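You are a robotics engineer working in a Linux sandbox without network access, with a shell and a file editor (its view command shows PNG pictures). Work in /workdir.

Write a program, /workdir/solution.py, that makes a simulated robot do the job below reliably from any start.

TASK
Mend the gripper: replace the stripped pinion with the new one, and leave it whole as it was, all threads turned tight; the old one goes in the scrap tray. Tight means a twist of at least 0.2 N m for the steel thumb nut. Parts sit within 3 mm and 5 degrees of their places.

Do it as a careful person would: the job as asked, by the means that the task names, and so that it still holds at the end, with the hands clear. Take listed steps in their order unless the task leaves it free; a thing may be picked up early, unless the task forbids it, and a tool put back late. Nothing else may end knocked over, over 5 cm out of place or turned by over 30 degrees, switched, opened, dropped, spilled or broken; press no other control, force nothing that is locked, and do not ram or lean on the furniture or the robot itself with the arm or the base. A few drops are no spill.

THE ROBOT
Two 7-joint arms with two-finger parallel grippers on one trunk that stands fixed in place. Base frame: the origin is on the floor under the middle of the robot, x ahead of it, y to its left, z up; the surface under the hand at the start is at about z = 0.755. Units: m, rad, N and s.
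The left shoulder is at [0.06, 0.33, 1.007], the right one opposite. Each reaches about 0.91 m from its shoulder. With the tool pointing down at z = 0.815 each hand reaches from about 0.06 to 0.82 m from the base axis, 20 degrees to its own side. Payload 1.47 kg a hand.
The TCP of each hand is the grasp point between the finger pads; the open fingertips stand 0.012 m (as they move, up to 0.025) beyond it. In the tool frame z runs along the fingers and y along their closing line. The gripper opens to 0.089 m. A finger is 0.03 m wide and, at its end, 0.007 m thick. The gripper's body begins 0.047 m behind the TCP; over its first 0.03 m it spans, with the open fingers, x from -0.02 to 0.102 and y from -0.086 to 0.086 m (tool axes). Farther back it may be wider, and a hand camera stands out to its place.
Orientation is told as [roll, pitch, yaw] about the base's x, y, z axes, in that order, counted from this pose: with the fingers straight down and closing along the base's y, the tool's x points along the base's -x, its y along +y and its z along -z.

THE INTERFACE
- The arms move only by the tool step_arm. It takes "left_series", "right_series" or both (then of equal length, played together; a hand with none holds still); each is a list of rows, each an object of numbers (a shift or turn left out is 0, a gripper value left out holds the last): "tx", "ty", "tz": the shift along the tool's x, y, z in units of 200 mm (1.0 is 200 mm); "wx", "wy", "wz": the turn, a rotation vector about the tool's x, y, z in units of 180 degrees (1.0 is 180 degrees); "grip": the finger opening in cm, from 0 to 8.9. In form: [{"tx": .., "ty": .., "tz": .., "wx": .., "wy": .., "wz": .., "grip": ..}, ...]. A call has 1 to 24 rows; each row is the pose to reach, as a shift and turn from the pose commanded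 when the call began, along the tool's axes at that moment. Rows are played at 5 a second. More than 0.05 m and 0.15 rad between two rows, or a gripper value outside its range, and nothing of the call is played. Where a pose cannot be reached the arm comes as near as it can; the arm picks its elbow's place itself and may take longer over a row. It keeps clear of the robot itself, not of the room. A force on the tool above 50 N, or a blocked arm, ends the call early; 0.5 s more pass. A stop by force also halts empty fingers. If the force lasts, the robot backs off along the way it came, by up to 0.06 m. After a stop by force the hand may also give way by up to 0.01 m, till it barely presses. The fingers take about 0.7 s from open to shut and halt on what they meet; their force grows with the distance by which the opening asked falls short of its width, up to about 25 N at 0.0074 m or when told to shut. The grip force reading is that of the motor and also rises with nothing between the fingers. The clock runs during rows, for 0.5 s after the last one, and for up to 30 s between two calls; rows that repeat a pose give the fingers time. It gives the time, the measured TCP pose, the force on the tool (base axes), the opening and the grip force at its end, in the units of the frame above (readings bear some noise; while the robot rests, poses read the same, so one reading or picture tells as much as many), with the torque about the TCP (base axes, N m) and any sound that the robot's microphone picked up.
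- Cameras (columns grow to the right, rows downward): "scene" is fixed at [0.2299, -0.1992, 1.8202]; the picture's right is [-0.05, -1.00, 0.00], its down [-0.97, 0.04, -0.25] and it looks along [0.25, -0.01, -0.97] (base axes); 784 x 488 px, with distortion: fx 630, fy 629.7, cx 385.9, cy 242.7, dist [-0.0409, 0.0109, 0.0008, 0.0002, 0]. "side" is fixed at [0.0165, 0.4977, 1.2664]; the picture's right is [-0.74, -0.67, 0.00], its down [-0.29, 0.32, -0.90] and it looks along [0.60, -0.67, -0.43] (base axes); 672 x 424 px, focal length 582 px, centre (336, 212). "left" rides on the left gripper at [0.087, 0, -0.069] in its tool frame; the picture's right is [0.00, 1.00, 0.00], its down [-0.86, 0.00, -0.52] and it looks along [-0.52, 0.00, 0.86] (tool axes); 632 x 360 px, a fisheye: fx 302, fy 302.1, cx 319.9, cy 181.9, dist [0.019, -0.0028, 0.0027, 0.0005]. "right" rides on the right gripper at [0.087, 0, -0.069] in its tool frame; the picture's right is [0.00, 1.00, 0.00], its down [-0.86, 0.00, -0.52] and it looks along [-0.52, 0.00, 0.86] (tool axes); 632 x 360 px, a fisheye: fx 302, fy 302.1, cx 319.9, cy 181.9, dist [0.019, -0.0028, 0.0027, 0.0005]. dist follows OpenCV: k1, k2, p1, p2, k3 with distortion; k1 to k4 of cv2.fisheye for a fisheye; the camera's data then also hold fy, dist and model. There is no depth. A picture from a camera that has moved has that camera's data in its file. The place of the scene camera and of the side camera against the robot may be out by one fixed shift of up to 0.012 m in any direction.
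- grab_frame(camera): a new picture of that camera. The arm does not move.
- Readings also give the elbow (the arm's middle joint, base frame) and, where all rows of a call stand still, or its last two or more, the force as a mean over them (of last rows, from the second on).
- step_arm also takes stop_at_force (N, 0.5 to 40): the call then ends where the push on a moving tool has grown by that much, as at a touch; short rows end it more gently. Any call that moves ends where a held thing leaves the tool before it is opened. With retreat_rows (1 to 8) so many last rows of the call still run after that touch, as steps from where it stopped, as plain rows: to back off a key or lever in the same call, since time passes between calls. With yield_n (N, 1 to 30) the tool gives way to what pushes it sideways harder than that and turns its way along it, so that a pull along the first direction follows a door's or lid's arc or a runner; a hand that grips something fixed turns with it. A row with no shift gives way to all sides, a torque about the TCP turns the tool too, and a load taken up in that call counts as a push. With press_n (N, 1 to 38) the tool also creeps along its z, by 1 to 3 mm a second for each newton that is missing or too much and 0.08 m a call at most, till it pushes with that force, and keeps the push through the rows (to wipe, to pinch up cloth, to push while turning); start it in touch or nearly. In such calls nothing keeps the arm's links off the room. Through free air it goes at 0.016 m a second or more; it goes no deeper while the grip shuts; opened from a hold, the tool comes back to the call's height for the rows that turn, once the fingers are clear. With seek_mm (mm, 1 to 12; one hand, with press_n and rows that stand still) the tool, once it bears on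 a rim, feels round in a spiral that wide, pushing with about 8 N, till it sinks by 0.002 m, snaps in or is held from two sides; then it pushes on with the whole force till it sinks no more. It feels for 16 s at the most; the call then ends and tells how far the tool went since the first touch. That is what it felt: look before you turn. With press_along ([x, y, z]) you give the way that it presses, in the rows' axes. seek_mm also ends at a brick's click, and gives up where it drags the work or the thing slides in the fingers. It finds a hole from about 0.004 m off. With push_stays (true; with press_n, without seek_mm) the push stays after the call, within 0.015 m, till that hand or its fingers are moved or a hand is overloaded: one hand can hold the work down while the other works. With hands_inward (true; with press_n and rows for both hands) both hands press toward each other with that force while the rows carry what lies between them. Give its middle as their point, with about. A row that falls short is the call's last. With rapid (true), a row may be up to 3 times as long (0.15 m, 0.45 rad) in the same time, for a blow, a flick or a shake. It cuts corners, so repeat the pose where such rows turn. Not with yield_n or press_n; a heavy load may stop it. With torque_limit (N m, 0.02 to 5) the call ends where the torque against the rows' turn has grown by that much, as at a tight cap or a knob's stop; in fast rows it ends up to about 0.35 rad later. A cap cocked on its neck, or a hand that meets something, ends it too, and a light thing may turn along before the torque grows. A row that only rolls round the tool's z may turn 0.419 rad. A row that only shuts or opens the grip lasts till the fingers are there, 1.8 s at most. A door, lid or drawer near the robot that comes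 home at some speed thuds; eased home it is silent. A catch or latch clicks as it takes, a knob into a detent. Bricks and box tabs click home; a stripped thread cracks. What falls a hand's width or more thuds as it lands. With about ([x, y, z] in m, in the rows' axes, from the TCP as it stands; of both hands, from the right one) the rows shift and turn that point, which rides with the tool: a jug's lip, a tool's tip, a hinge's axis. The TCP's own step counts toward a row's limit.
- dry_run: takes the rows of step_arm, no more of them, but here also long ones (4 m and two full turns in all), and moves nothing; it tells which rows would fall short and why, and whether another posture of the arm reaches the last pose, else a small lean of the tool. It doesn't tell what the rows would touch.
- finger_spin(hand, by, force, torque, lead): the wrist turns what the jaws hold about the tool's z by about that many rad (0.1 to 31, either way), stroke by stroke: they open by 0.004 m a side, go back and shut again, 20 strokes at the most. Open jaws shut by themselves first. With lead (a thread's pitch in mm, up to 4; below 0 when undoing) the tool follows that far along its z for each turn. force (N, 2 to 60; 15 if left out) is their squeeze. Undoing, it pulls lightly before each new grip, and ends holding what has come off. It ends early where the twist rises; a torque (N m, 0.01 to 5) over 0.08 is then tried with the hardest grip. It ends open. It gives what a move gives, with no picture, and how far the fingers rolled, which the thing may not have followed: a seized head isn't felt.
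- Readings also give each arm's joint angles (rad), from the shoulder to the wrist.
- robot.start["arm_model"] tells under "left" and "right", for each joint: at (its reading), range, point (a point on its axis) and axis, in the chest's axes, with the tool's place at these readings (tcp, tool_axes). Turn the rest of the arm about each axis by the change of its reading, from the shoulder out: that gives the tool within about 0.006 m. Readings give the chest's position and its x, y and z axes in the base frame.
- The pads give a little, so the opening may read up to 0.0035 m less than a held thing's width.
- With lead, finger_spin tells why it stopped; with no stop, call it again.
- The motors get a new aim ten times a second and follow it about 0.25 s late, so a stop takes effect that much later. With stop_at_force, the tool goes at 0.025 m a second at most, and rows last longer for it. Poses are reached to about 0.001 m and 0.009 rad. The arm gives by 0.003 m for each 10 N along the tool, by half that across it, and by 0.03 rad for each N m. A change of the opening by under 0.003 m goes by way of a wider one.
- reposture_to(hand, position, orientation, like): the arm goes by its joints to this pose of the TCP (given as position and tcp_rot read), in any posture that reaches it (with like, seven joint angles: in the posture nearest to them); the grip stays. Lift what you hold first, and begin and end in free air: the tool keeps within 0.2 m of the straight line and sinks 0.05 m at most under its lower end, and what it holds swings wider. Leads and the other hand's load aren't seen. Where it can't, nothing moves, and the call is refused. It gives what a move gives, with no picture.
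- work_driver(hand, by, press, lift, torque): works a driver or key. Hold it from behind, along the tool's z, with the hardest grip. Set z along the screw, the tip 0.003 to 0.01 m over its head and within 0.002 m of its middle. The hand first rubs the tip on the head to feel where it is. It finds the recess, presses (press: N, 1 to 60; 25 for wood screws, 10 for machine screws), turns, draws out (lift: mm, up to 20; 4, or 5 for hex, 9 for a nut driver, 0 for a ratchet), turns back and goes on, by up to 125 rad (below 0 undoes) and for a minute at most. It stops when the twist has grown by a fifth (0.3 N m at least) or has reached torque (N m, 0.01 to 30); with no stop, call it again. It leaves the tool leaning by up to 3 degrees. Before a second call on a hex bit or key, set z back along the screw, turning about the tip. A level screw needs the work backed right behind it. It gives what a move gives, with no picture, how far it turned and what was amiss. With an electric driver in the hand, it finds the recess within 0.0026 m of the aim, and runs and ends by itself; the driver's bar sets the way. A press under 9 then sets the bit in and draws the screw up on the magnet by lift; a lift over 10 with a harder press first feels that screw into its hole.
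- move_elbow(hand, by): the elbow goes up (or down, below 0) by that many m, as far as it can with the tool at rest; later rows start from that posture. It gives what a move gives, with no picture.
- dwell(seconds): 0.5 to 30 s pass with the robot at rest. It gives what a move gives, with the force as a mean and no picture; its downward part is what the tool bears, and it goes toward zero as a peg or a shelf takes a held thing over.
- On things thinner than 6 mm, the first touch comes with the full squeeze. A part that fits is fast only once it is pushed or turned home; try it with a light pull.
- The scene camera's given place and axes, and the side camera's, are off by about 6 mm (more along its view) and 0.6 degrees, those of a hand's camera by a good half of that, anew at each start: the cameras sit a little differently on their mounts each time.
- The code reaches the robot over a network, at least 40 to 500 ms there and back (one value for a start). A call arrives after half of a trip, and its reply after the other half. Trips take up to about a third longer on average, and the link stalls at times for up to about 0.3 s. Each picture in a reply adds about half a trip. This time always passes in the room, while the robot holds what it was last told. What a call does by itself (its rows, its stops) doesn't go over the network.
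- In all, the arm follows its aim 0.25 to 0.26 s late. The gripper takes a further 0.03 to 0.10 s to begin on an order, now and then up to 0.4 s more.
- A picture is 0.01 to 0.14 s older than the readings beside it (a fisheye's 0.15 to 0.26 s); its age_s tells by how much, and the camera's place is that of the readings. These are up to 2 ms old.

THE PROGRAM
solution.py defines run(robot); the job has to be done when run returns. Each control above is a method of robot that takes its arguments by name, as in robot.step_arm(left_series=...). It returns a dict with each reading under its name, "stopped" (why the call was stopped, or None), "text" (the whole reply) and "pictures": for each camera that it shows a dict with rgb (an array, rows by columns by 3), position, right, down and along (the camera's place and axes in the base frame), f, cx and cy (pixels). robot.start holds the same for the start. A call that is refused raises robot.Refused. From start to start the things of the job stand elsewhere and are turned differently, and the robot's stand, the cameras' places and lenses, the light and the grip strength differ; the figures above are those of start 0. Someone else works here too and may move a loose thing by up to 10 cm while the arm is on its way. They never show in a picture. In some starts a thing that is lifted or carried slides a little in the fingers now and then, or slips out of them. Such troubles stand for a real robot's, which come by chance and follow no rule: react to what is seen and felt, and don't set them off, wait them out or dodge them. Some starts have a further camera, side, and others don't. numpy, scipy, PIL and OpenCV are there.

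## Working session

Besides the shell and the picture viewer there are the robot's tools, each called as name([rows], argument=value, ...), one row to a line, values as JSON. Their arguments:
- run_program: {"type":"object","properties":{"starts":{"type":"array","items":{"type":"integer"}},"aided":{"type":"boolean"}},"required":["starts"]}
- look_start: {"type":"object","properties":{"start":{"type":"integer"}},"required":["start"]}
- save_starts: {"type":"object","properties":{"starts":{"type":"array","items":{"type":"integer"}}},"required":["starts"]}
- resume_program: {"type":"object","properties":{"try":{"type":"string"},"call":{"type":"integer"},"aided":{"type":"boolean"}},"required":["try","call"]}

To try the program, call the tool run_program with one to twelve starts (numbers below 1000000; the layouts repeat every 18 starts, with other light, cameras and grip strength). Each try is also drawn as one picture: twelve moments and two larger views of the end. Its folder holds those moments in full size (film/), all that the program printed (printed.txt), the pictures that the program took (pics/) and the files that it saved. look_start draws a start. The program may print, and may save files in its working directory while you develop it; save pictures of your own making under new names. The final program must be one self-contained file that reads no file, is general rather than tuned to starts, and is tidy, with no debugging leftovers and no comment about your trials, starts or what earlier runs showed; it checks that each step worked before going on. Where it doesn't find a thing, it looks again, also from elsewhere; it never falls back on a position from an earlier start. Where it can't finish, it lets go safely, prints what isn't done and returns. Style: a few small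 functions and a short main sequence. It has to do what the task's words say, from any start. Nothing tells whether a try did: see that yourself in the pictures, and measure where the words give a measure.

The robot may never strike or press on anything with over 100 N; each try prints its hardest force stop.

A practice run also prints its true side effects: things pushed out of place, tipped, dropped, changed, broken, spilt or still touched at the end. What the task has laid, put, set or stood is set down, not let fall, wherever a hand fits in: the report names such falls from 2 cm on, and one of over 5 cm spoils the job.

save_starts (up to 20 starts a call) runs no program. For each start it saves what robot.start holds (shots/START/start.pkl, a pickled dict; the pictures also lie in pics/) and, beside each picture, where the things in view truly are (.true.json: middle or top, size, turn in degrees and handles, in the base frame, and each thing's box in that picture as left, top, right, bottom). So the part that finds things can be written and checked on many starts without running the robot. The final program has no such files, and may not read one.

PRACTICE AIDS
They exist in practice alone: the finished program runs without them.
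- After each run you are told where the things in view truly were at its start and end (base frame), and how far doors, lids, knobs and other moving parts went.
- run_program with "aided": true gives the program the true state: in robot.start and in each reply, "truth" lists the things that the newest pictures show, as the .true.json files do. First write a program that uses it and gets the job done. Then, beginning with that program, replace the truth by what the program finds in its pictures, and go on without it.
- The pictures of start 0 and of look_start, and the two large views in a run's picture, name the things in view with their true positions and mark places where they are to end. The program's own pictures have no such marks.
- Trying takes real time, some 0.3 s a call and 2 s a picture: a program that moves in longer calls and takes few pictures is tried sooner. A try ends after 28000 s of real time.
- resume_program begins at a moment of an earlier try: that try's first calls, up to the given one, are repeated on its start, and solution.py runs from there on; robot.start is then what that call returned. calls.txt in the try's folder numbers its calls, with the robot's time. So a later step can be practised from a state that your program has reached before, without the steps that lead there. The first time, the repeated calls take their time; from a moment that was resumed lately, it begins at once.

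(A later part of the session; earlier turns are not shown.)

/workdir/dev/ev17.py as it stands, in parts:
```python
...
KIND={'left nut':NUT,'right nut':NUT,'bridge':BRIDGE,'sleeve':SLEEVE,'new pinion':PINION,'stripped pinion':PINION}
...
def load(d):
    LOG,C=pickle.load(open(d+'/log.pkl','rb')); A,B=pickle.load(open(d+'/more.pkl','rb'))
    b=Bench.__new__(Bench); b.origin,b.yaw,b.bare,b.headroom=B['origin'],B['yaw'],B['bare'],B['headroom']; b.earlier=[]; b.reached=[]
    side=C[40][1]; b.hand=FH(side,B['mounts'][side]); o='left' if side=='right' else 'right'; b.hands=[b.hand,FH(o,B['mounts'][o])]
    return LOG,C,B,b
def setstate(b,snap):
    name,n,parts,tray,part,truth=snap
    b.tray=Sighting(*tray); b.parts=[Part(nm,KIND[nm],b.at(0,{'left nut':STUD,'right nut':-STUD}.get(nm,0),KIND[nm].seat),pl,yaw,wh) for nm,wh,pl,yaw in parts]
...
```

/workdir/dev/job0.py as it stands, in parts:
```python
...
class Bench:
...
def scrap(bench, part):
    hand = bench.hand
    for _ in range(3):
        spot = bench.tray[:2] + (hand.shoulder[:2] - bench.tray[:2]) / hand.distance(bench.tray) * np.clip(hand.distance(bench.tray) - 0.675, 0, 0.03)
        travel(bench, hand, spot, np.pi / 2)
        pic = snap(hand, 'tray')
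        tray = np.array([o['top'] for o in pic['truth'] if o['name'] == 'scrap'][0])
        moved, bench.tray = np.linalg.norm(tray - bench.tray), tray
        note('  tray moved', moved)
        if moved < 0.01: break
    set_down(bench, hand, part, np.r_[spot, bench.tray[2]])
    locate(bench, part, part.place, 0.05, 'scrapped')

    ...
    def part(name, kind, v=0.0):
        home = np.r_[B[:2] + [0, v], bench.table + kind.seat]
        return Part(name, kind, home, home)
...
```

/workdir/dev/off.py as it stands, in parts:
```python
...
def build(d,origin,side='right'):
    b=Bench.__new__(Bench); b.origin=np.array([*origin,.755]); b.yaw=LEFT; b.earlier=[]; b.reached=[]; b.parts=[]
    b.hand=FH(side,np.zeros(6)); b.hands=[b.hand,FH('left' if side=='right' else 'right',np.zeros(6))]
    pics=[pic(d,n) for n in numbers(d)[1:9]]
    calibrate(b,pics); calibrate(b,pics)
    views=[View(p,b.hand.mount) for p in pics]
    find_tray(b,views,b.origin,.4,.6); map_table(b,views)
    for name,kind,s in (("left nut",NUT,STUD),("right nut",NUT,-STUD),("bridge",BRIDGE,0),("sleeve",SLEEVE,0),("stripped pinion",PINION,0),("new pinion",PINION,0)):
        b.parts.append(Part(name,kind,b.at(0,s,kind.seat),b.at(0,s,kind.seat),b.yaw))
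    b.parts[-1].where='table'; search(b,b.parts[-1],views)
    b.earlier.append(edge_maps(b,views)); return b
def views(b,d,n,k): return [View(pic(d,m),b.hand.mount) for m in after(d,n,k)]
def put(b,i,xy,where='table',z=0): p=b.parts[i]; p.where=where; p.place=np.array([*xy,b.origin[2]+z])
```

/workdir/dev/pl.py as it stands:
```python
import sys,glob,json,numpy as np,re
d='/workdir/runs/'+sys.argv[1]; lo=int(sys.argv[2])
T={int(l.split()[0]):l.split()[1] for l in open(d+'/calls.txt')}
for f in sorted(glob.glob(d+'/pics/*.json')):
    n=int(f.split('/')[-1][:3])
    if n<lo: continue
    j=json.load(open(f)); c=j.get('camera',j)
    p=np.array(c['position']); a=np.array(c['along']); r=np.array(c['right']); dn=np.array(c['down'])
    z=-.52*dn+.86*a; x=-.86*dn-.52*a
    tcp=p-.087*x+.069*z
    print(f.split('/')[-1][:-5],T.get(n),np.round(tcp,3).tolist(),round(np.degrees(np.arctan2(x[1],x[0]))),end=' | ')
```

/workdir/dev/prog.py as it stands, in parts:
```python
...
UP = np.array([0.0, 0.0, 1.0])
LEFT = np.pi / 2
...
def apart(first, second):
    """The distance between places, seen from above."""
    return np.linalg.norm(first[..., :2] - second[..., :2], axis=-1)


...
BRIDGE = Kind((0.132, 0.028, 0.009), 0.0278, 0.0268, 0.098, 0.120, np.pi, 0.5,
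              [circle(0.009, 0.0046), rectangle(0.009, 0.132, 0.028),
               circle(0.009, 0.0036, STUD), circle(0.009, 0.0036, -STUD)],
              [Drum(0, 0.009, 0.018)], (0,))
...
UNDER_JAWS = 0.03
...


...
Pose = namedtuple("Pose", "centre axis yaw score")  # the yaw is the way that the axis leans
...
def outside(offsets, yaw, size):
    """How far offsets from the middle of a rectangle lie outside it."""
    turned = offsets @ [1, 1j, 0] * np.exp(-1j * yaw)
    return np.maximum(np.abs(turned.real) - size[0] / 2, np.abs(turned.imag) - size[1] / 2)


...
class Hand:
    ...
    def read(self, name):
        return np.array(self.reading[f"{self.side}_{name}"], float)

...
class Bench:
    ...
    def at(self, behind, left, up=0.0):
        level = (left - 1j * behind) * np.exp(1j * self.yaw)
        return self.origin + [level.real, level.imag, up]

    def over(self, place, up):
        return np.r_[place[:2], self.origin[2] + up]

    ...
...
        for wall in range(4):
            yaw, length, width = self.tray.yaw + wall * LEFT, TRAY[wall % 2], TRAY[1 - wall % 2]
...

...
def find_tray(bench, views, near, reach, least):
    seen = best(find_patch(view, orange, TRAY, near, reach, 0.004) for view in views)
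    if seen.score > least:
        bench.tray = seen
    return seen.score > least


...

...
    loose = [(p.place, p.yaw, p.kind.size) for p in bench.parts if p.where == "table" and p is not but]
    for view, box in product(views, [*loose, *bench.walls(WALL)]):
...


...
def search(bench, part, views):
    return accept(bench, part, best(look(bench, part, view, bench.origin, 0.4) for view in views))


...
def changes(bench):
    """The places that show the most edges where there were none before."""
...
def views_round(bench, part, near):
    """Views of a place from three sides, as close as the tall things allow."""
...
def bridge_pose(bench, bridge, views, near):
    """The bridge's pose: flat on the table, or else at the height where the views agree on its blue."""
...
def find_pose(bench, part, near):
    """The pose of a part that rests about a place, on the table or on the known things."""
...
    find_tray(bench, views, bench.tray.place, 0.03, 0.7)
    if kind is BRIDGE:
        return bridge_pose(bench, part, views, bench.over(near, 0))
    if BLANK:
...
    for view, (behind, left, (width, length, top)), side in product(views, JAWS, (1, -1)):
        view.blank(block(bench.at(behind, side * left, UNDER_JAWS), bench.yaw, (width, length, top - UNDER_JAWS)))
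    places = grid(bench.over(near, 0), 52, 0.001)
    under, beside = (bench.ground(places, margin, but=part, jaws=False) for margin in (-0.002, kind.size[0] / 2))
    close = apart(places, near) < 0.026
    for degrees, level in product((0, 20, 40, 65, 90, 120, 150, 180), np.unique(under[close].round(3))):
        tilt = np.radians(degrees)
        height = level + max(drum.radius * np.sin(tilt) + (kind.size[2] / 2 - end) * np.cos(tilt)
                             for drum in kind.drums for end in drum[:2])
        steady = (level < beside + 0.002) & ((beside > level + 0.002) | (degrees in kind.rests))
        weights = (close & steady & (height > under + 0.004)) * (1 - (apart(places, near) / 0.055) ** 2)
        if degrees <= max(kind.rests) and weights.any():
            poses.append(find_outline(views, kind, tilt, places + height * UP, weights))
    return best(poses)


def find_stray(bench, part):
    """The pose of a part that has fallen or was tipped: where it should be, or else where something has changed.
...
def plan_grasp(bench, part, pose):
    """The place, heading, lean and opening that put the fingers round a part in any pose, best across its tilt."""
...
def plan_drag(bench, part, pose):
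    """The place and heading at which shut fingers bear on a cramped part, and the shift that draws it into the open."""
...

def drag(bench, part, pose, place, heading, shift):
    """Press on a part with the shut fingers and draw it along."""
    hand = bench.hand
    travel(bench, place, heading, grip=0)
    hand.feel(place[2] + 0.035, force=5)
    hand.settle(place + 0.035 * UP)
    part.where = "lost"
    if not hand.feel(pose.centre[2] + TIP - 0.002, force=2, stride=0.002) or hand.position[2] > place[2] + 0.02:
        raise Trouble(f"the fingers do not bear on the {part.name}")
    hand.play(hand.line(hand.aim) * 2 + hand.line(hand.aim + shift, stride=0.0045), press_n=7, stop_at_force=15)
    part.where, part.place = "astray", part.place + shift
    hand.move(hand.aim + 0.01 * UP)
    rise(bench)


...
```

```bash
cd /workdir; python3 - <<'E'
s=open('dev/prog.py').read()
def rep(a,b):
    global s
    assert s.count(a)==1,(s.count(a),a)
    s=s.replace(a,b)
rep('WALL, BLANK = 0.01, True\n','')
rep('bench.walls(WALL)','bench.walls(thickness=0.01)')
rep('''    kind, views, poses = part.kind, list(views_round(bench, part, near)), [Pose(near + part.kind.size[2] / 2 * UP, UP, 0, 0)]
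    find_tray(bench, views, bench.tray.place, 0.03, 0.7)
    if kind is BRIDGE:
        return bridge_pose(bench, part, views, bench.over(near, 0))
    if BLANK:
        views = unknown_in(bench, views, but=part)
''','''    kind, views = part.kind, list(views_round(bench, part, near))
    find_tray(bench, views, bench.tray.place, 0.03, 0.7)
    if kind is BRIDGE:
        return bridge_pose(bench, part, views, bench.over(near, 0))
    views, poses = unknown_in(bench, views), [Pose(near + kind.size[2] / 2 * UP, UP, 0, 0)]
''')
rep('def unknown_in(bench, views, but=None):','def unknown_in(bench, views):')
rep(''' if p.where == "table" and p is not but]
    for view, box''',''' if p.where == "table"]
    for view, box''')
open('dev/prog.py','w').write(s)
E
sed -i 's/edge_maps(b,views)/unknown_in(b,views)/' dev/off.py; sed -i 's/edge_maps(b,/unknown_in(b,/' dev/o121.py
cat > dev/o121.py <<'E'
from off import *
d='037_start121'; b=build(d,(.62,-.12)); print(b.tray)
put(b,0,(.555,-.328)); put(b,1,(.479,-.202)); put(b,2,(.463,-.046)); b.parts[2].yaw=LEFT
b.earlier.append(unknown_in(b,views(b,d,164,8)))
b.parts[2].where='seat'; b.parts[2].place=b.parts[2].home; put(b,4,(.58,.09),z=.004); b.parts[5].where='seat'; b.parts[5].place=b.parts[5].home
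b.parts[1].where='lost'; b.tray=b.tray._replace(place=np.array([.58,.092,.755]))
P.views_from=lambda *a: views(b,d,322,8); P.travel=lambda *a:0
print(changes(b),b.tray)
P.views_round=lambda *a: views(b,d,341,3)
pose=find_stray(b,b.parts[1]); print(pose,plan_grasp(b,b.parts[1],pose),plan_drag(b,b.parts[1],pose))
for n,near in ((348,(.611,.019,.755)),(356,(.554,.14,.755))):
    P.views_round=lambda *a: views(b,d,n,3); print(find_pose(b,b.parts[1],np.array(near)).score)
P.views_from=lambda *a: views(b,d,515,8); put(b,4,(.58,.09),z=.004); print('tray moved',changes(b),b.tray)
E
cd dev; (python3 o121.py > /tmp/o121.txt 2>&1 &); cd ..; python3 dev/pl.py 037_start125 130; sleep 25; echo; cat /tmp/o121.txt
```

```text
145_right 363.1 [0.621, -0.122, 0.896] 91 | 154_right 381.7 [0.62, -0.122, 0.933] 90 | 156_right 389.2 [0.501, -0.27, 1.04] 90 | 158_right 395.8 [0.481, -0.071, 1.04] 100 | 160_right 403.1 [0.524, 0.132, 1.039] 90 | 163_right 412.0 [0.561, 0.051, 1.005] 180 | 166_right 417.6 [0.621, -0.069, 1.0] 20 | 168_right 420.5 [0.6, -0.07, 0.933] 20 | 170_right 423.9 [0.621, -0.08, 0.933] 75 | 172_right 426.6 [0.622, -0.07, 0.933] 180 | 176_right 437.1 [0.698, -0.086, 0.932] 20 | 178_right 440.0 [0.701, -0.092, 0.933] 90 | 180_right 442.9 [0.702, -0.092, 0.933] 170 | 183_right 446.1 [0.656, 0.005, 0.933] 20 | 186_right 455.9 [0.656, 0.004, 0.932] 90 | 188_right 457.2 [0.658, 0.005, 0.933] 170 | 212_right 507.6 [0.62, -0.125, 0.932] 90 | 214_right 511.4 [0.501, -0.271, 1.041] 90 | 216_right 519.1 [0.481, -0.072, 1.04] 100 | 218_right 525.8 [0.524, 0.131, 1.04] 90 | 221_right 540.4 [0.562, 0.049, 1.005] 180 | 224_right 548.3 [0.621, -0.072, 1.0] 20 | 226_right 551.2 [0.6, -0.072, 0.932] 20 | 228_right 554.8 [0.622, -0.082, 0.933] 75 | 230_right 561.4 [0.622, -0.071, 0.933] 180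 | 234_right 569.7 [0.556, -0.512, 0.933] 20 | 236_right 572.5 [0.577, -0.511, 0.934] 90 | 238_right 575.4 [0.577, -0.512, 0.934] 139 | 241_right 580.2 [0.699, -0.091, 0.933] 20 | 243_right 586.7 [0.703, -0.097, 0.933] 90 | 245_right 588.8 [0.698, -0.084, 0.933] 170 | 249_right 596.7 [0.657, 0.001, 0.933] 20 | 251_right 601.2 [0.657, 0.001, 0.933] 90 | 253_right 604.6 [0.659, 0.002, 0.933] 170 | 273_right 659.3 [0.622, -0.123, 0.931] 90 | 275_right 663.5 [0.502, -0.271, 1.039] 90 | 277_right 666.0 [0.482, -0.071, 1.039] 100 | 279_right 669.3 [0.524, 0.132, 1.039] 90 | 281_right 672.4 [0.561, 0.05, 1.004] -180 | 284_right 679.1 [0.621, -0.07, 0.999] 20 | 286_right 684.2 [0.6, -0.07, 0.932] 20 | 289_right 687.7 [0.622, -0.08, 0.932] 75 | 291_right 690.7 [0.622, -0.069, 0.932] -180 | 294_right 697.7 [0.655, 0.005, 0.931] 20 | 296_right 703.5 [0.657, 0.004, 0.931] 90 | 298_right 704.9 [0.658, 0.005, 0.932] 170 | 301_right 709.8 [0.699, -0.089, 0.931] 20 | 304_right 714.8 [0.703, -0.095, 0.931] 90 | 306_right 721.9 [0.698, -0.082, 0.931] 170 | 330_right 769.5 [0.622, -0.123, 0.933] 90 | 332_right 771.5 [0.5, -0.27, 1.04] 90 | 334_right 774.8 [0.482, -0.071, 1.04] 100 | 336_right 779.5 [0.525, 0.132, 1.039] 90 | 339_right 787.5 [0.562, 0.049, 1.005] 180 | 342_right 793.6 [0.621, -0.071, 1.0] 20 | 344_right 798.7 [0.601, -0.071, 0.932] 20 | 346_right 802.1 [0.621, -0.081, 0.933] 75 | 348_right 805.6 [0.622, -0.071, 0.933] 180 | 351_right 817.2 [0.699, -0.09, 0.933] 20 | 353_right 820.6 [0.703, -0.097, 0.933] 90 | 355_right 824.4 [0.699, -0.083, 0.933] 170 | 360_right 838.0 [0.699, -0.089, 0.933] 20 | 362_right 841.5 [0.703, -0.095, 0.933] 90 | 364_right 844.6 [0.699, -0.082, 0.933] 170 | 366_right 848.7 [0.502, -0.27, 1.04] 90 | 368_right 851.6 [0.482, -0.07, 1.041] 100 | 370_right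 854.7 [0.524, 0.133, 1.039] 90 | 372_right 859.0 [0.562, 0.05, 1.005] -180 | 375_right 865.9 [0.621, -0.07, 1.0] 20 | 377_right 868.0 [0.6, -0.07, 0.933] 20 | 380_right 871.6 [0.621, -0.081, 0.933] 75 | 382_right 876.3 [0.622, -0.07, 0.933] -180 | 385_right 883.7 [0.557, -0.509, 0.934] 20 | 387_right 887.2 [0.577, -0.509, 0.934] 90 | 389_right 891.0 [0.578, -0.51, 0.935] 139 | 392_right 902.2 [0.654, 0.007, 0.933] 20 | 394_right 905.7 [0.656, 0.006, 0.932] 90 | 396_right 909.5 [0.656, 0.007, 0.933] 170 | 400_right 926.8 [0.7, -0.088, 0.933] 20 | 402_right 931.0 [0.703, -0.095, 0.933] 90 | 404_right 933.6 [0.698, -0.082, 0.933] 170 | 408_right 939.6 [0.558, -0.51, 0.933] 20 | 410_right 944.9 [0.578, -0.51, 0.933] 90 | 412_right 947.9 [0.579, -0.51, 0.933] 139 | 414_right 950.8 [0.504, -0.271, 1.04] 90 | 416_right 953.7 [0.482, -0.07, 1.041] 100 | 418_right 958.0 [0.524, 0.133, 1.04] 90 | 420_right 963.8 [0.562, 0.05, 1.005] -180 | 424_right 967.4 [0.621, -0.07, 1.0] 20 | 426_right 970.5 [0.601, -0.07, 0.934] 20 | 428_right 975.1 [0.622, -0.08, 0.933] 75 | 430_right 982.1 [0.622, -0.069, 0.933] -180 | 433_right 986.1 [0.654, 0.008, 0.933] 20 | 435_right 989.8 [0.655, 0.008, 0.933] 90 | 437_right 1000.6 [0.655, 0.009, 0.934] 170 | 440_right 1017.0 [0.683, -0.047, 0.932] 20 | 442_right 1020.0 [0.684, -0.047, 0.932] 90 | 444_right 1022.5 [0.684, -0.047, 0.933] 170 | 460_right None [0.621, -0.123, 0.933] 90 | 462_right None [0.5, -0.269, 1.041] 90 | 464_right None [0.48, -0.07, 1.04] 100 | 466_right None [0.523, 0.132, 1.041] 90 | 468_right None [0.561, 0.05, 1.006] -180 | 471_right None [0.62, -0.07, 1.0] 20 | 473_right None [0.601, -0.07, 0.934] 20 | 476_right None [0.621, -0.081, 0.933] 75 | 478_right None [0.622, -0.069, 0.933] 180 | 481_right None [0.654, 0.007, 0.934] 20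 | 483_right None [0.656, 0.007, 0.933] 90 | 485_right None [0.656, 0.007, 0.934] 170 | 
```

```bash
cd /workdir/dev; cat > o125.py <<'E'
from off import *
d='037_start125'; b=build(d,(.62,-.07)); print(b.tray)
put(b,0,(.575,-.267)); b.parts[1].where='lost'
P.travel=lambda *a:0
for n in (156,214):
    P.views_from=lambda *a: views(b,d,n,8)
    print(changes(b))
for n,near in ((176,(.70,-.09,.755)),(183,(.656,.005,.755))):
    P.views_round=lambda *a: views(b,d,n,3); print(find_pose(b,b.parts[1],np.array(near)))
E
python3 o125.py; cat /tmp/o121.txt
```

```text
Sighting(place=array([0.58060184, 0.13434475, 0.755     ]), yaw=np.float64(1.5707963267948966), score=np.float32(0.9803488))
[Sighting(place=array([ 0.57460184, -0.23365525,  0.755     ]), yaw=0, score=np.float32(0.18707196)), Sighting(place=array([ 0.74460184, -0.13565525,  0.755     ]), yaw=0, score=np.float32(0.16625898)), Sighting(place=array([0.67660184, 0.01634475, 0.755     ]), yaw=0, score=np.float32(0.15686305))]
[Sighting(place=array([ 0.57660184, -0.50965525,  0.755     ]), yaw=0, score=np.float32(0.18548922)), Sighting(place=array([ 0.57660184, -0.23565525,  0.755     ]), yaw=0, score=np.float32(0.17516391)), Sighting(place=array([ 0.74860184, -0.13765525,  0.755     ]), yaw=0, score=np.float32(0.16803162))]
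Pose(centre=array([ 0.6895, -0.0805,  0.8459]), axis=array([-9.94521895e-01,  1.04528463e-01,  1.61979805e-16]), yaw=np.float64(3.036872898470133), score=np.float64(0.44882214367701717))
Pose(centre=array([0.644 , 0.0075, 0.7759]), axis=array([2.22044605e-16, 1.00000000e+00, 2.22044605e-16]), yaw=np.float64(1.5707963267948966), score=np.float64(0.5996897594772935))
Sighting(place=array([0.57953081, 0.08355557, 0.755     ]), yaw=np.float64(1.5707963267948966), score=np.float32(0.9824615))
[Sighting(place=array([ 0.50353081, -0.14844443,  0.755     ]), yaw=0, score=np.float32(0.31979))] Sighting(place=array([0.58 , 0.084, 0.755]), yaw=np.float64(1.5707963267948966), score=np.float32(0.9261755))
Pose(centre=array([ 0.51153081, -0.16394443,  0.762     ]), axis=array([ 1.21793806e-16,  1.28010448e-17, -1.00000000e+00]), yaw=np.float64(0.10471975511965978), score=np.float64(0.34765801576442323)) (array([ 0.50981003, -0.174809  ,  0.7806    ]), np.float64(-1.7278759594743862), np.float64(0.0), np.float64(0.0388)) (array([ 0.51153465, -0.17394443,  0.7936    ]), np.float64(1.571180105558135), array([ 2.68645128e-05, -6.99999948e-02,  0.00000000e+00]))
0.11624840008865171
0.09204195424078725
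tray moved [Sighting(place=array([0.51753081, 0.15355557, 0.755     ]), yaw=0, score=np.float32(0.6787439))] Sighting(place=array([0.512, 0.16 , 0.755]), yaw=np.float64(1.5707963267948966), score=np.float32(0.9316369))
```

```bash
cd /workdir; cat > dev/ev24.py <<'E'
import sys,glob,pickle,re,numpy as np
sys.path.insert(0,'/workdir/dev')
import ev17, prog as M
for f in sorted(glob.glob('/workdir/runs/036_*/log.pkl')):
    d=f[:-8]; LOG,C,B,b=ev17.load(d); ev17.setstate(b,B['snaps'][0]); b.parts=[]
    L=open(d+'/notes.txt').read().split('\n')
    for i,l in enumerate(L):
        m=re.search(r'> (move_stray|drag) (.*?)\(.*?<(\[.*?\]) tilt (-?\d+)',l)
        if not m or 'bridge' in l: continue
        c=np.array(eval(m.group(3))); k=ev17.KIND[m.group(2)]
        jaw=min(M.outside(c-b.at(be,s*le),b.yaw,sz) for be,le,sz in M.JAWS for s in (1,-1))-k.size[0]/2
        if jaw>.004: continue
        res='?'
        for x in L[i+1:i+60]:
            if 'TROUBLE' in x: res=x.split('TROUBLE')[1][1:50]; break
            if '< find_pose' in x:
                c2=np.array(eval(re.search(r'<(\[.*?\])',x).group(1))); T=[np.array([int(a),int(bb),0])/1000+c2 for a,bb in re.findall(r'\[(-?\d+), (-?\d+), -?\d+\] tilt',x.split('TRUE')[1])]
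                res='moved %.0f'%(1000*min(M.apart(t,c) for t in T)) if T else 'gone'; break
        print(d[-2:],l[1:5],m.group(1)[:4],m.group(2)[-6:],'tilt',m.group(4),'rel',np.round(1000*(c-b.origin)).astype(int).tolist(),'jaw %.0f'%(1000*jaw),res)
E
python3 dev/ev24.py | sort -k3,3 -s
```

```text
t0  102 drag ft nut tilt -1 rel [-86, 10, 7] jaw -3 drag the fingers do not bear on the left nut
t0  670 drag pinion tilt 120 rel [-81, 12, 15] jaw -10 moved 9
t0  709 drag pinion tilt 120 rel [-88, 12, 15] jaw -10 moved 15
t0  877 drag pinion tilt 120 rel [-98, 1, 15] jaw 1 moved 24
t1  471 drag ht nut tilt 180 rel [-105, 43, 7] jaw -5 moved 70
t1  931 drag pinion tilt 120 rel [-64, -6, 15] jaw -2 moved 14
t1  971 drag pinion tilt 120 rel [-78, -6, 15] jaw -4 moved 18
t1 1147 drag pinion tilt -1 rel [-100, 40, 12] jaw -13 drag the fingers do not bear on the new pinion
t1 1185 drag pinion tilt -1 rel [-104, 38, 12] jaw -15 drag the fingers do not bear on the new pinion
t1 1230 drag pinion tilt -1 rel [-88, 12, 12] jaw -10 drag the right hand fell short
t1 1271 drag pinion tilt -1 rel [-116, 40, 12] jaw -13 drag the fingers do not bear on the new pinion
10  113 drag ft nut tilt 90 rel [-78, -13, 13] jaw -6 moved 17
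10  290 drag ht nut tilt -1 rel [-82, 8, 7] jaw -1 moved 51
10  668 drag pinion tilt -1 rel [-78, 8, 12] jaw -6 moved 4
10  706 drag pinion tilt -1 rel [-82, 8, 12] jaw -6 moved 7
10  744 drag pinion tilt -1 rel [-80, 8, 12] jaw -6 moved 13
11  789 drag pinion tilt 20 rel [-60, -4, 17] jaw -0 moved 18
12  381 drag ht nut tilt -1 rel [-108, -48, 7] jaw 0 drag the fingers do not bear on the right nut
12  426 drag ht nut tilt -1 rel [-82, 14, 7] jaw -7 moved 70
12  979 drag pinion tilt 180 rel [-69, -1, 12] jaw 0 moved 67
12 1177 drag pinion tilt 120 rel [-110, -11, 15] jaw -10 moved 5
12 1224 drag pinion tilt 120 rel [-114, -10, 15] jaw -8 moved 22
12 1275 drag pinion tilt 120 rel [-92, -8, 15] jaw -7 moved 23
12 1341 drag pinion tilt 120 rel [-114, -8, 15] jaw -7 moved 15
12 1389 drag pinion tilt 120 rel [-104, 4, 15] jaw -2 moved 14
12 1435 drag pinion tilt 120 rel [-118, 8, 15] jaw -6 moved 0
12 1503 drag pinion tilt 120 rel [-118, 8, 15] jaw -6 moved 0
16  184 drag ft nut tilt 180 rel [-100, -14, 7] jaw -7 moved 68
16  867 drag pinion tilt 0 rel [-101, -1, 12] jaw 1 moved 58
t2  110 drag ft nut tilt 0 rel [-81, 6, 7] jaw 2 drag the fingers do not bear on the left nut
t2  148 drag ft nut tilt 0 rel [-81, 6, 7] jaw 2 drag the fingers do not bear on the left nut
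t2  184 drag ft nut tilt 0 rel [-81, 6, 7] jaw 1 moved 68
t2  766 drag sleeve tilt 0 rel [-75, -9, 7] jaw 3 moved 64
t2  895 drag pinion tilt -1 rel [-124, 10, 12] jaw -8 moved 12
t2  937 drag pinion tilt -1 rel [-124, 10, 12] jaw -8 moved 11
t2  976 drag pinion tilt -1 rel [-122, 26, 12] jaw -11 moved 22
t2 1034 drag pinion tilt 120 rel [-107, 9, 15] jaw -7 drag the fingers do not bear on the stripped pini
t2 1162 drag pinion tilt 120 rel [-69, 4, 15] jaw -2 moved 18
t6  803 drag pinion tilt 0 rel [-95, 1, 12] jaw 2 moved 12
t6  860 drag pinion tilt 0 rel [-107, 3, 12] jaw -1 drag the right hand fell short
t7  180 drag ft nut tilt -1 rel [-94, -14, 7] jaw -7 drag the fingers do not bear on the left nut
t7  218 drag ft nut tilt -1 rel [-94, -12, 7] jaw -5 drag the fingers do not bear on the left nut
t7  260 drag ft nut tilt -1 rel [-94, -16, 7] jaw -9 drag the fingers do not bear on the left nut
t7  295 drag ft nut tilt -1 rel [-90, -14, 7] jaw -7 drag the fingers do not bear on the left nut
t7  403 drag ht nut tilt -1 rel [-70, 42, 7] jaw -12 moved 81
t7  866 drag sleeve tilt 90 rel [-70, -8, 8] jaw 3 moved 7
t7  904 drag sleeve tilt 90 rel [-75, -12, 8] jaw -0 moved 34
t7  946 drag sleeve tilt 90 rel [-108, -16, 8] jaw -4 moved 12
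t7 1003 drag sleeve tilt 90 rel [-119, -18, 8] jaw -4 moved 1
t7 1063 drag sleeve tilt 90 rel [-117, -14, 8] jaw -3 moved 9
t7 1102 drag sleeve tilt 90 rel [-126, -14, 8] jaw 3 drag the fingers do not bear on the sleeve
t7 1243 drag pinion tilt 120 rel [-77, -2, 15] jaw -1 moved 27
t7 1302 drag pinion tilt 120 rel [-101, 10, 15] jaw -7 drag the fingers do not bear on the stripped pini
t7 1514 drag pinion tilt -1 rel [-78, 6, 12] jaw -4 moved 9
t0  750 move pinion tilt 90 rel [-102, 8, 18] jaw -6 moved 271
t1 1011 move pinion tilt 90 rel [-95, -5, 18] jaw -3 lift the stripped pinion did not come up with the
10  782 move pinion tilt 120 rel [-92, 8, 15] jaw -6 moved 110
11  102 move ft nut tilt 180 rel [-130, 24, 7] jaw 2 moved 99
11  832 move pinion tilt 0 rel [-78, -4, 12] jaw -2 moved 136
11  927 move pinion tilt 180 rel [-101, -1, 12] jaw 1 lift the new pinion did not come up with the hand
11  949 move pinion tilt 180 rel [-96, -1, 12] jaw 1 moved 320
12 1322 move pinion tilt 120 rel [-114, -8, 15] jaw -6 move_stray the fingers met something at the new p
12 1486 move pinion tilt 120 rel [-117, 8, 15] jaw -5 move_stray the fingers met something at the new p
16  114 move ft nut tilt 0 rel [-99, -4, 7] jaw 3 moved 109
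16  825 move pinion tilt 120 rel [-85, 2, 15] jaw 0 carry the left hand was stopped in row 18 (left h
t2  415 move ht nut tilt 90 rel [-107, -5, 13] jaw 2 moved 135
t2  852 move pinion tilt 120 rel [-113, 16, 15] jaw -13 move_stray the fingers met something at the strip
t2 1018 move pinion tilt 120 rel [-107, 9, 15] jaw -7 move_stray the fingers met something at the strip
t2 1069 move pinion tilt 120 rel [-107, 9, 15] jaw -7 move_stray the fingers met something at the strip
t6  601 move pinion tilt 90 rel [-109, 9, 18] jaw -7 moved 218
t6  845 move pinion tilt 0 rel [-107, 3, 12] jaw -0 move_stray the fingers met something at the new p
t6  903 move pinion tilt 0 rel [-129, 7, 12] jaw -4 moved 56
t7  103 move ft nut tilt 0 rel [-122, -26, 7] jaw -6 moved 125
t7  984 move sleeve tilt 90 rel [-119, -18, 8] jaw -4 move_stray the fingers met something at the sleev
t7 1042 move sleeve tilt 90 rel [-118, -18, 8] jaw -5 lift the sleeve did not come up with the hand
t7 1138 move sleeve tilt 90 rel [-126, -13, 8] jaw 3 moved 99
t7 1284 move pinion tilt 120 rel [-101, 11, 15] jaw -8 lift the stripped pinion did not come up with the
t7 1339 move pinion tilt 120 rel [-101, 10, 15] jaw -8 lift the stripped pinion did not come up with the
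t7 1388 move pinion tilt 0 rel [-123, -9, 12] jaw -7 moved 316
t7 1554 move pinion tilt 120 rel [-86, 3, 15] jaw -0 moved 112
```

```bash
cd /workdir; python3 - <<'E'
s=open('dev/prog.py').read()
def rep(a,b):
    global s
    assert s.count(a)==1,(s.count(a),a)
    s=s.replace(a,b)
rep('''    find_tray(bench, views, bench.tray.place, 0.03, 0.7)
    if kind is BRIDGE:
        return bridge_pose(bench, part, views, bench.over(near, 0))
''','''    if kind is BRIDGE:
        find_tray(bench, views, bench.tray.place, 0.03, 0.7)
        return bridge_pose(bench, part, views, bench.over(near, 0))
''')
rep('''    """The views without the loose parts whose places are known, and without the tray's walls."""
''','''    """Copies of views that leave out the known loose parts and the walls of the tray, wherever that now is."""
''')
rep('def drag(bench, part, pose, place, heading, shift):','def drag(bench, part, pose, place, heading, shift):')
open('dev/prog.py','w').write(s)
E
diff dev/prog_037.py dev/prog.py; awk 'length>120' dev/prog.py; cd dev; python3 o121.py 2>&1 | cut -c1-200; cd ..; cp dev/prog.py dev/prog_038.py; cp dev/prog.py solution.py
```

```text
128a129,133
> def cheapest(options):
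>     """The thing with the least cost among pairs of a cost and a thing, if there are any."""
>     return min(options, key=lambda option: option[0])[1] if options else None
> 
> 
493c498
<         self.earlier = []                                         # maps of the edges that belong here
---
>         self.earlier = []                                         # sets of views of what belongs here
508a514,518
>     def walls(self, thickness=0.004):
>         for wall in range(4):
>             yaw, length, width = self.tray.yaw + wall * LEFT, TRAY[wall % 2], TRAY[1 - wall % 2]
>             yield self.tray.place + towards(yaw) * (length / 2 - 0.002), yaw, (thickness, width, TRAY[2])
> 
514,516c524
<         for wall in range(4):
<             yaw, length, width = self.tray.yaw + wall * LEFT, TRAY[wall % 2], TRAY[1 - wall % 2]
<             yield self.tray.place + towards(yaw) * (length / 2 - 0.002), yaw, (0.004, width, TRAY[2])
---
>         yield from self.walls()
704,713c712,719
< def edge_maps(bench, views):
<     """What each view shows of edges just over the table and the gripper, without the known loose parts."""
<     spots, maps = grid(bench.origin, 2 * MAP_CELLS, MAP_STEP / 2), []
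<     spots = spots + (bench.ground(spots, 0.004, jaws=False) + 0.009)[..., None] * UP
<     for view in views:
<         view = View(view.picture, bench.hand.mount)
<         for part in (part for part in bench.parts if part.where == "table"):
<             view.blank(block(part.place, part.yaw, part.kind.size))
<         maps.append(np.nan_to_num(steepness(view.sample(spots))))
<     return np.array(maps)
---
> def unknown_in(bench, views):
>     """Copies of views that leave out the known loose parts and the walls of the tray, wherever that now is."""
>     views = [View(view.picture, bench.hand.mount) for view in views]
>     find_tray(bench, views, bench.tray.place, 0.14, 0.7)
>     loose = [(p.place, p.yaw, p.kind.size) for p in bench.parts if p.where == "table"]
>     for view, box in product(views, [*loose, *bench.walls(thickness=0.01)]):
>         view.blank(block(*box))
>     return views
734c740
<     bench.earlier.append(edge_maps(bench, views))
---
>     bench.earlier.append(unknown_in(bench, views))
802,803c808
<     earlier = ndimage.maximum_filter(np.max(bench.earlier, axis=0), (1, 3, 3))
<     fresh = np.clip((edge_maps(bench, views_from(bench, ALL_VIEWS, WIDE)) - 1.3 * earlier - 0.015) / 0.04, 0, 1)
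---
>     sets = [unknown_in(bench, views_from(bench, ALL_VIEWS, WIDE)), *bench.earlier]
804a810,812
>     tops = spots + (bench.ground(spots, 0.004, jaws=False) + 0.009)[..., None] * UP
>     now, *earlier = np.nan_to_num([[steepness(view.sample(tops)) for view in views] for views in sets])
>     fresh = np.clip((now - 1.3 * ndimage.maximum_filter(np.max(earlier, axis=0), (1, 3, 3)) - 0.015) / 0.04, 0, 1)
834,835c842
<     kind, views, poses = part.kind, list(views_round(bench, part, near)), [Pose(near, UP, 0, 0)]
<     find_tray(bench, views, bench.tray.place, 0.03, 0.7)
---
>     kind, views = part.kind, list(views_round(bench, part, near))
836a844
>         find_tray(bench, views, bench.tray.place, 0.03, 0.7)
837a846
>     views, poses = unknown_in(bench, views), [Pose(near + kind.size[2] / 2 * UP, UP, 0, 0)]
859,861c868,872
<     least, poses = 0.55 * part.kind.clear, []
<     pose = find_pose(bench, part, part.place) if part.where == "astray" else None
<     if not pose or pose.score < least:
---
>     def trust(pose):
>         return max(pose.score / part.kind.clear, 0.25) * 0.7 ** bench.tries(pose.centre)
> 
>     pose, options = find_pose(bench, part, part.place) if part.where == "astray" else None, []
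>     if not pose or trust(pose) < 0.55:
866,870c877,878
<                 if pose.score < least:
<                     height = bench.ground(change.place, 0, but=part, jaws=False) + part.kind.size[2] / 2
<                     pose = Pose(change.place + height * UP, None, 0.0, 0.5 * least)
<                 poses.append(pose._replace(score=pose.score * change.score ** 2 * 0.7 ** bench.tries(pose.centre)))
<         if not poses:
---
>                 options.append((-trust(pose) * change.score ** 2, pose))
>         if not options:
872c880
<         pose = best(poses)
---
>         pose = cheapest(options)
874c882
<     return pose
---
>     return pose if pose.score > 0.38 * part.kind.clear else pose._replace(axis=None)
944,947d951
< def cheapest(plans):
<     return min(plans, key=lambda plan: plan[0])[1] if plans else None
< 
< 
1236c1240
<                 bench.earlier.append(edge_maps(bench, views_from(bench, ALL_VIEWS, WIDE)))
---
>                 bench.earlier.append(unknown_in(bench, views_from(bench, ALL_VIEWS, WIDE)))
Sighting(place=array([0.57953081, 0.08355557, 0.755     ]), yaw=np.float64(1.5707963267948966), score=np.float32(0.9824615))
[Sighting(place=array([ 0.50353081, -0.14844443,  0.755     ]), yaw=0, score=np.float32(0.31979))] Sighting(place=array([0.58 , 0.084, 0.755]), yaw=np.float64(1.5707963267948966), score=np.float32(0.9
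Pose(centre=array([ 0.51153081, -0.16394443,  0.762     ]), axis=array([ 1.21793806e-16,  1.28010448e-17, -1.00000000e+00]), yaw=np.float64(0.10471975511965978), score=np.float64(0.34765801576442323))
0.09242347228372573
0.09204195424078725
tray moved [Sighting(place=array([0.51753081, 0.15355557, 0.755     ]), yaw=0, score=np.float32(0.6787439))] Sighting(place=array([0.512, 0.16 , 0.755]), yaw=np.float64(1.5707963267948966), score=np.f
```

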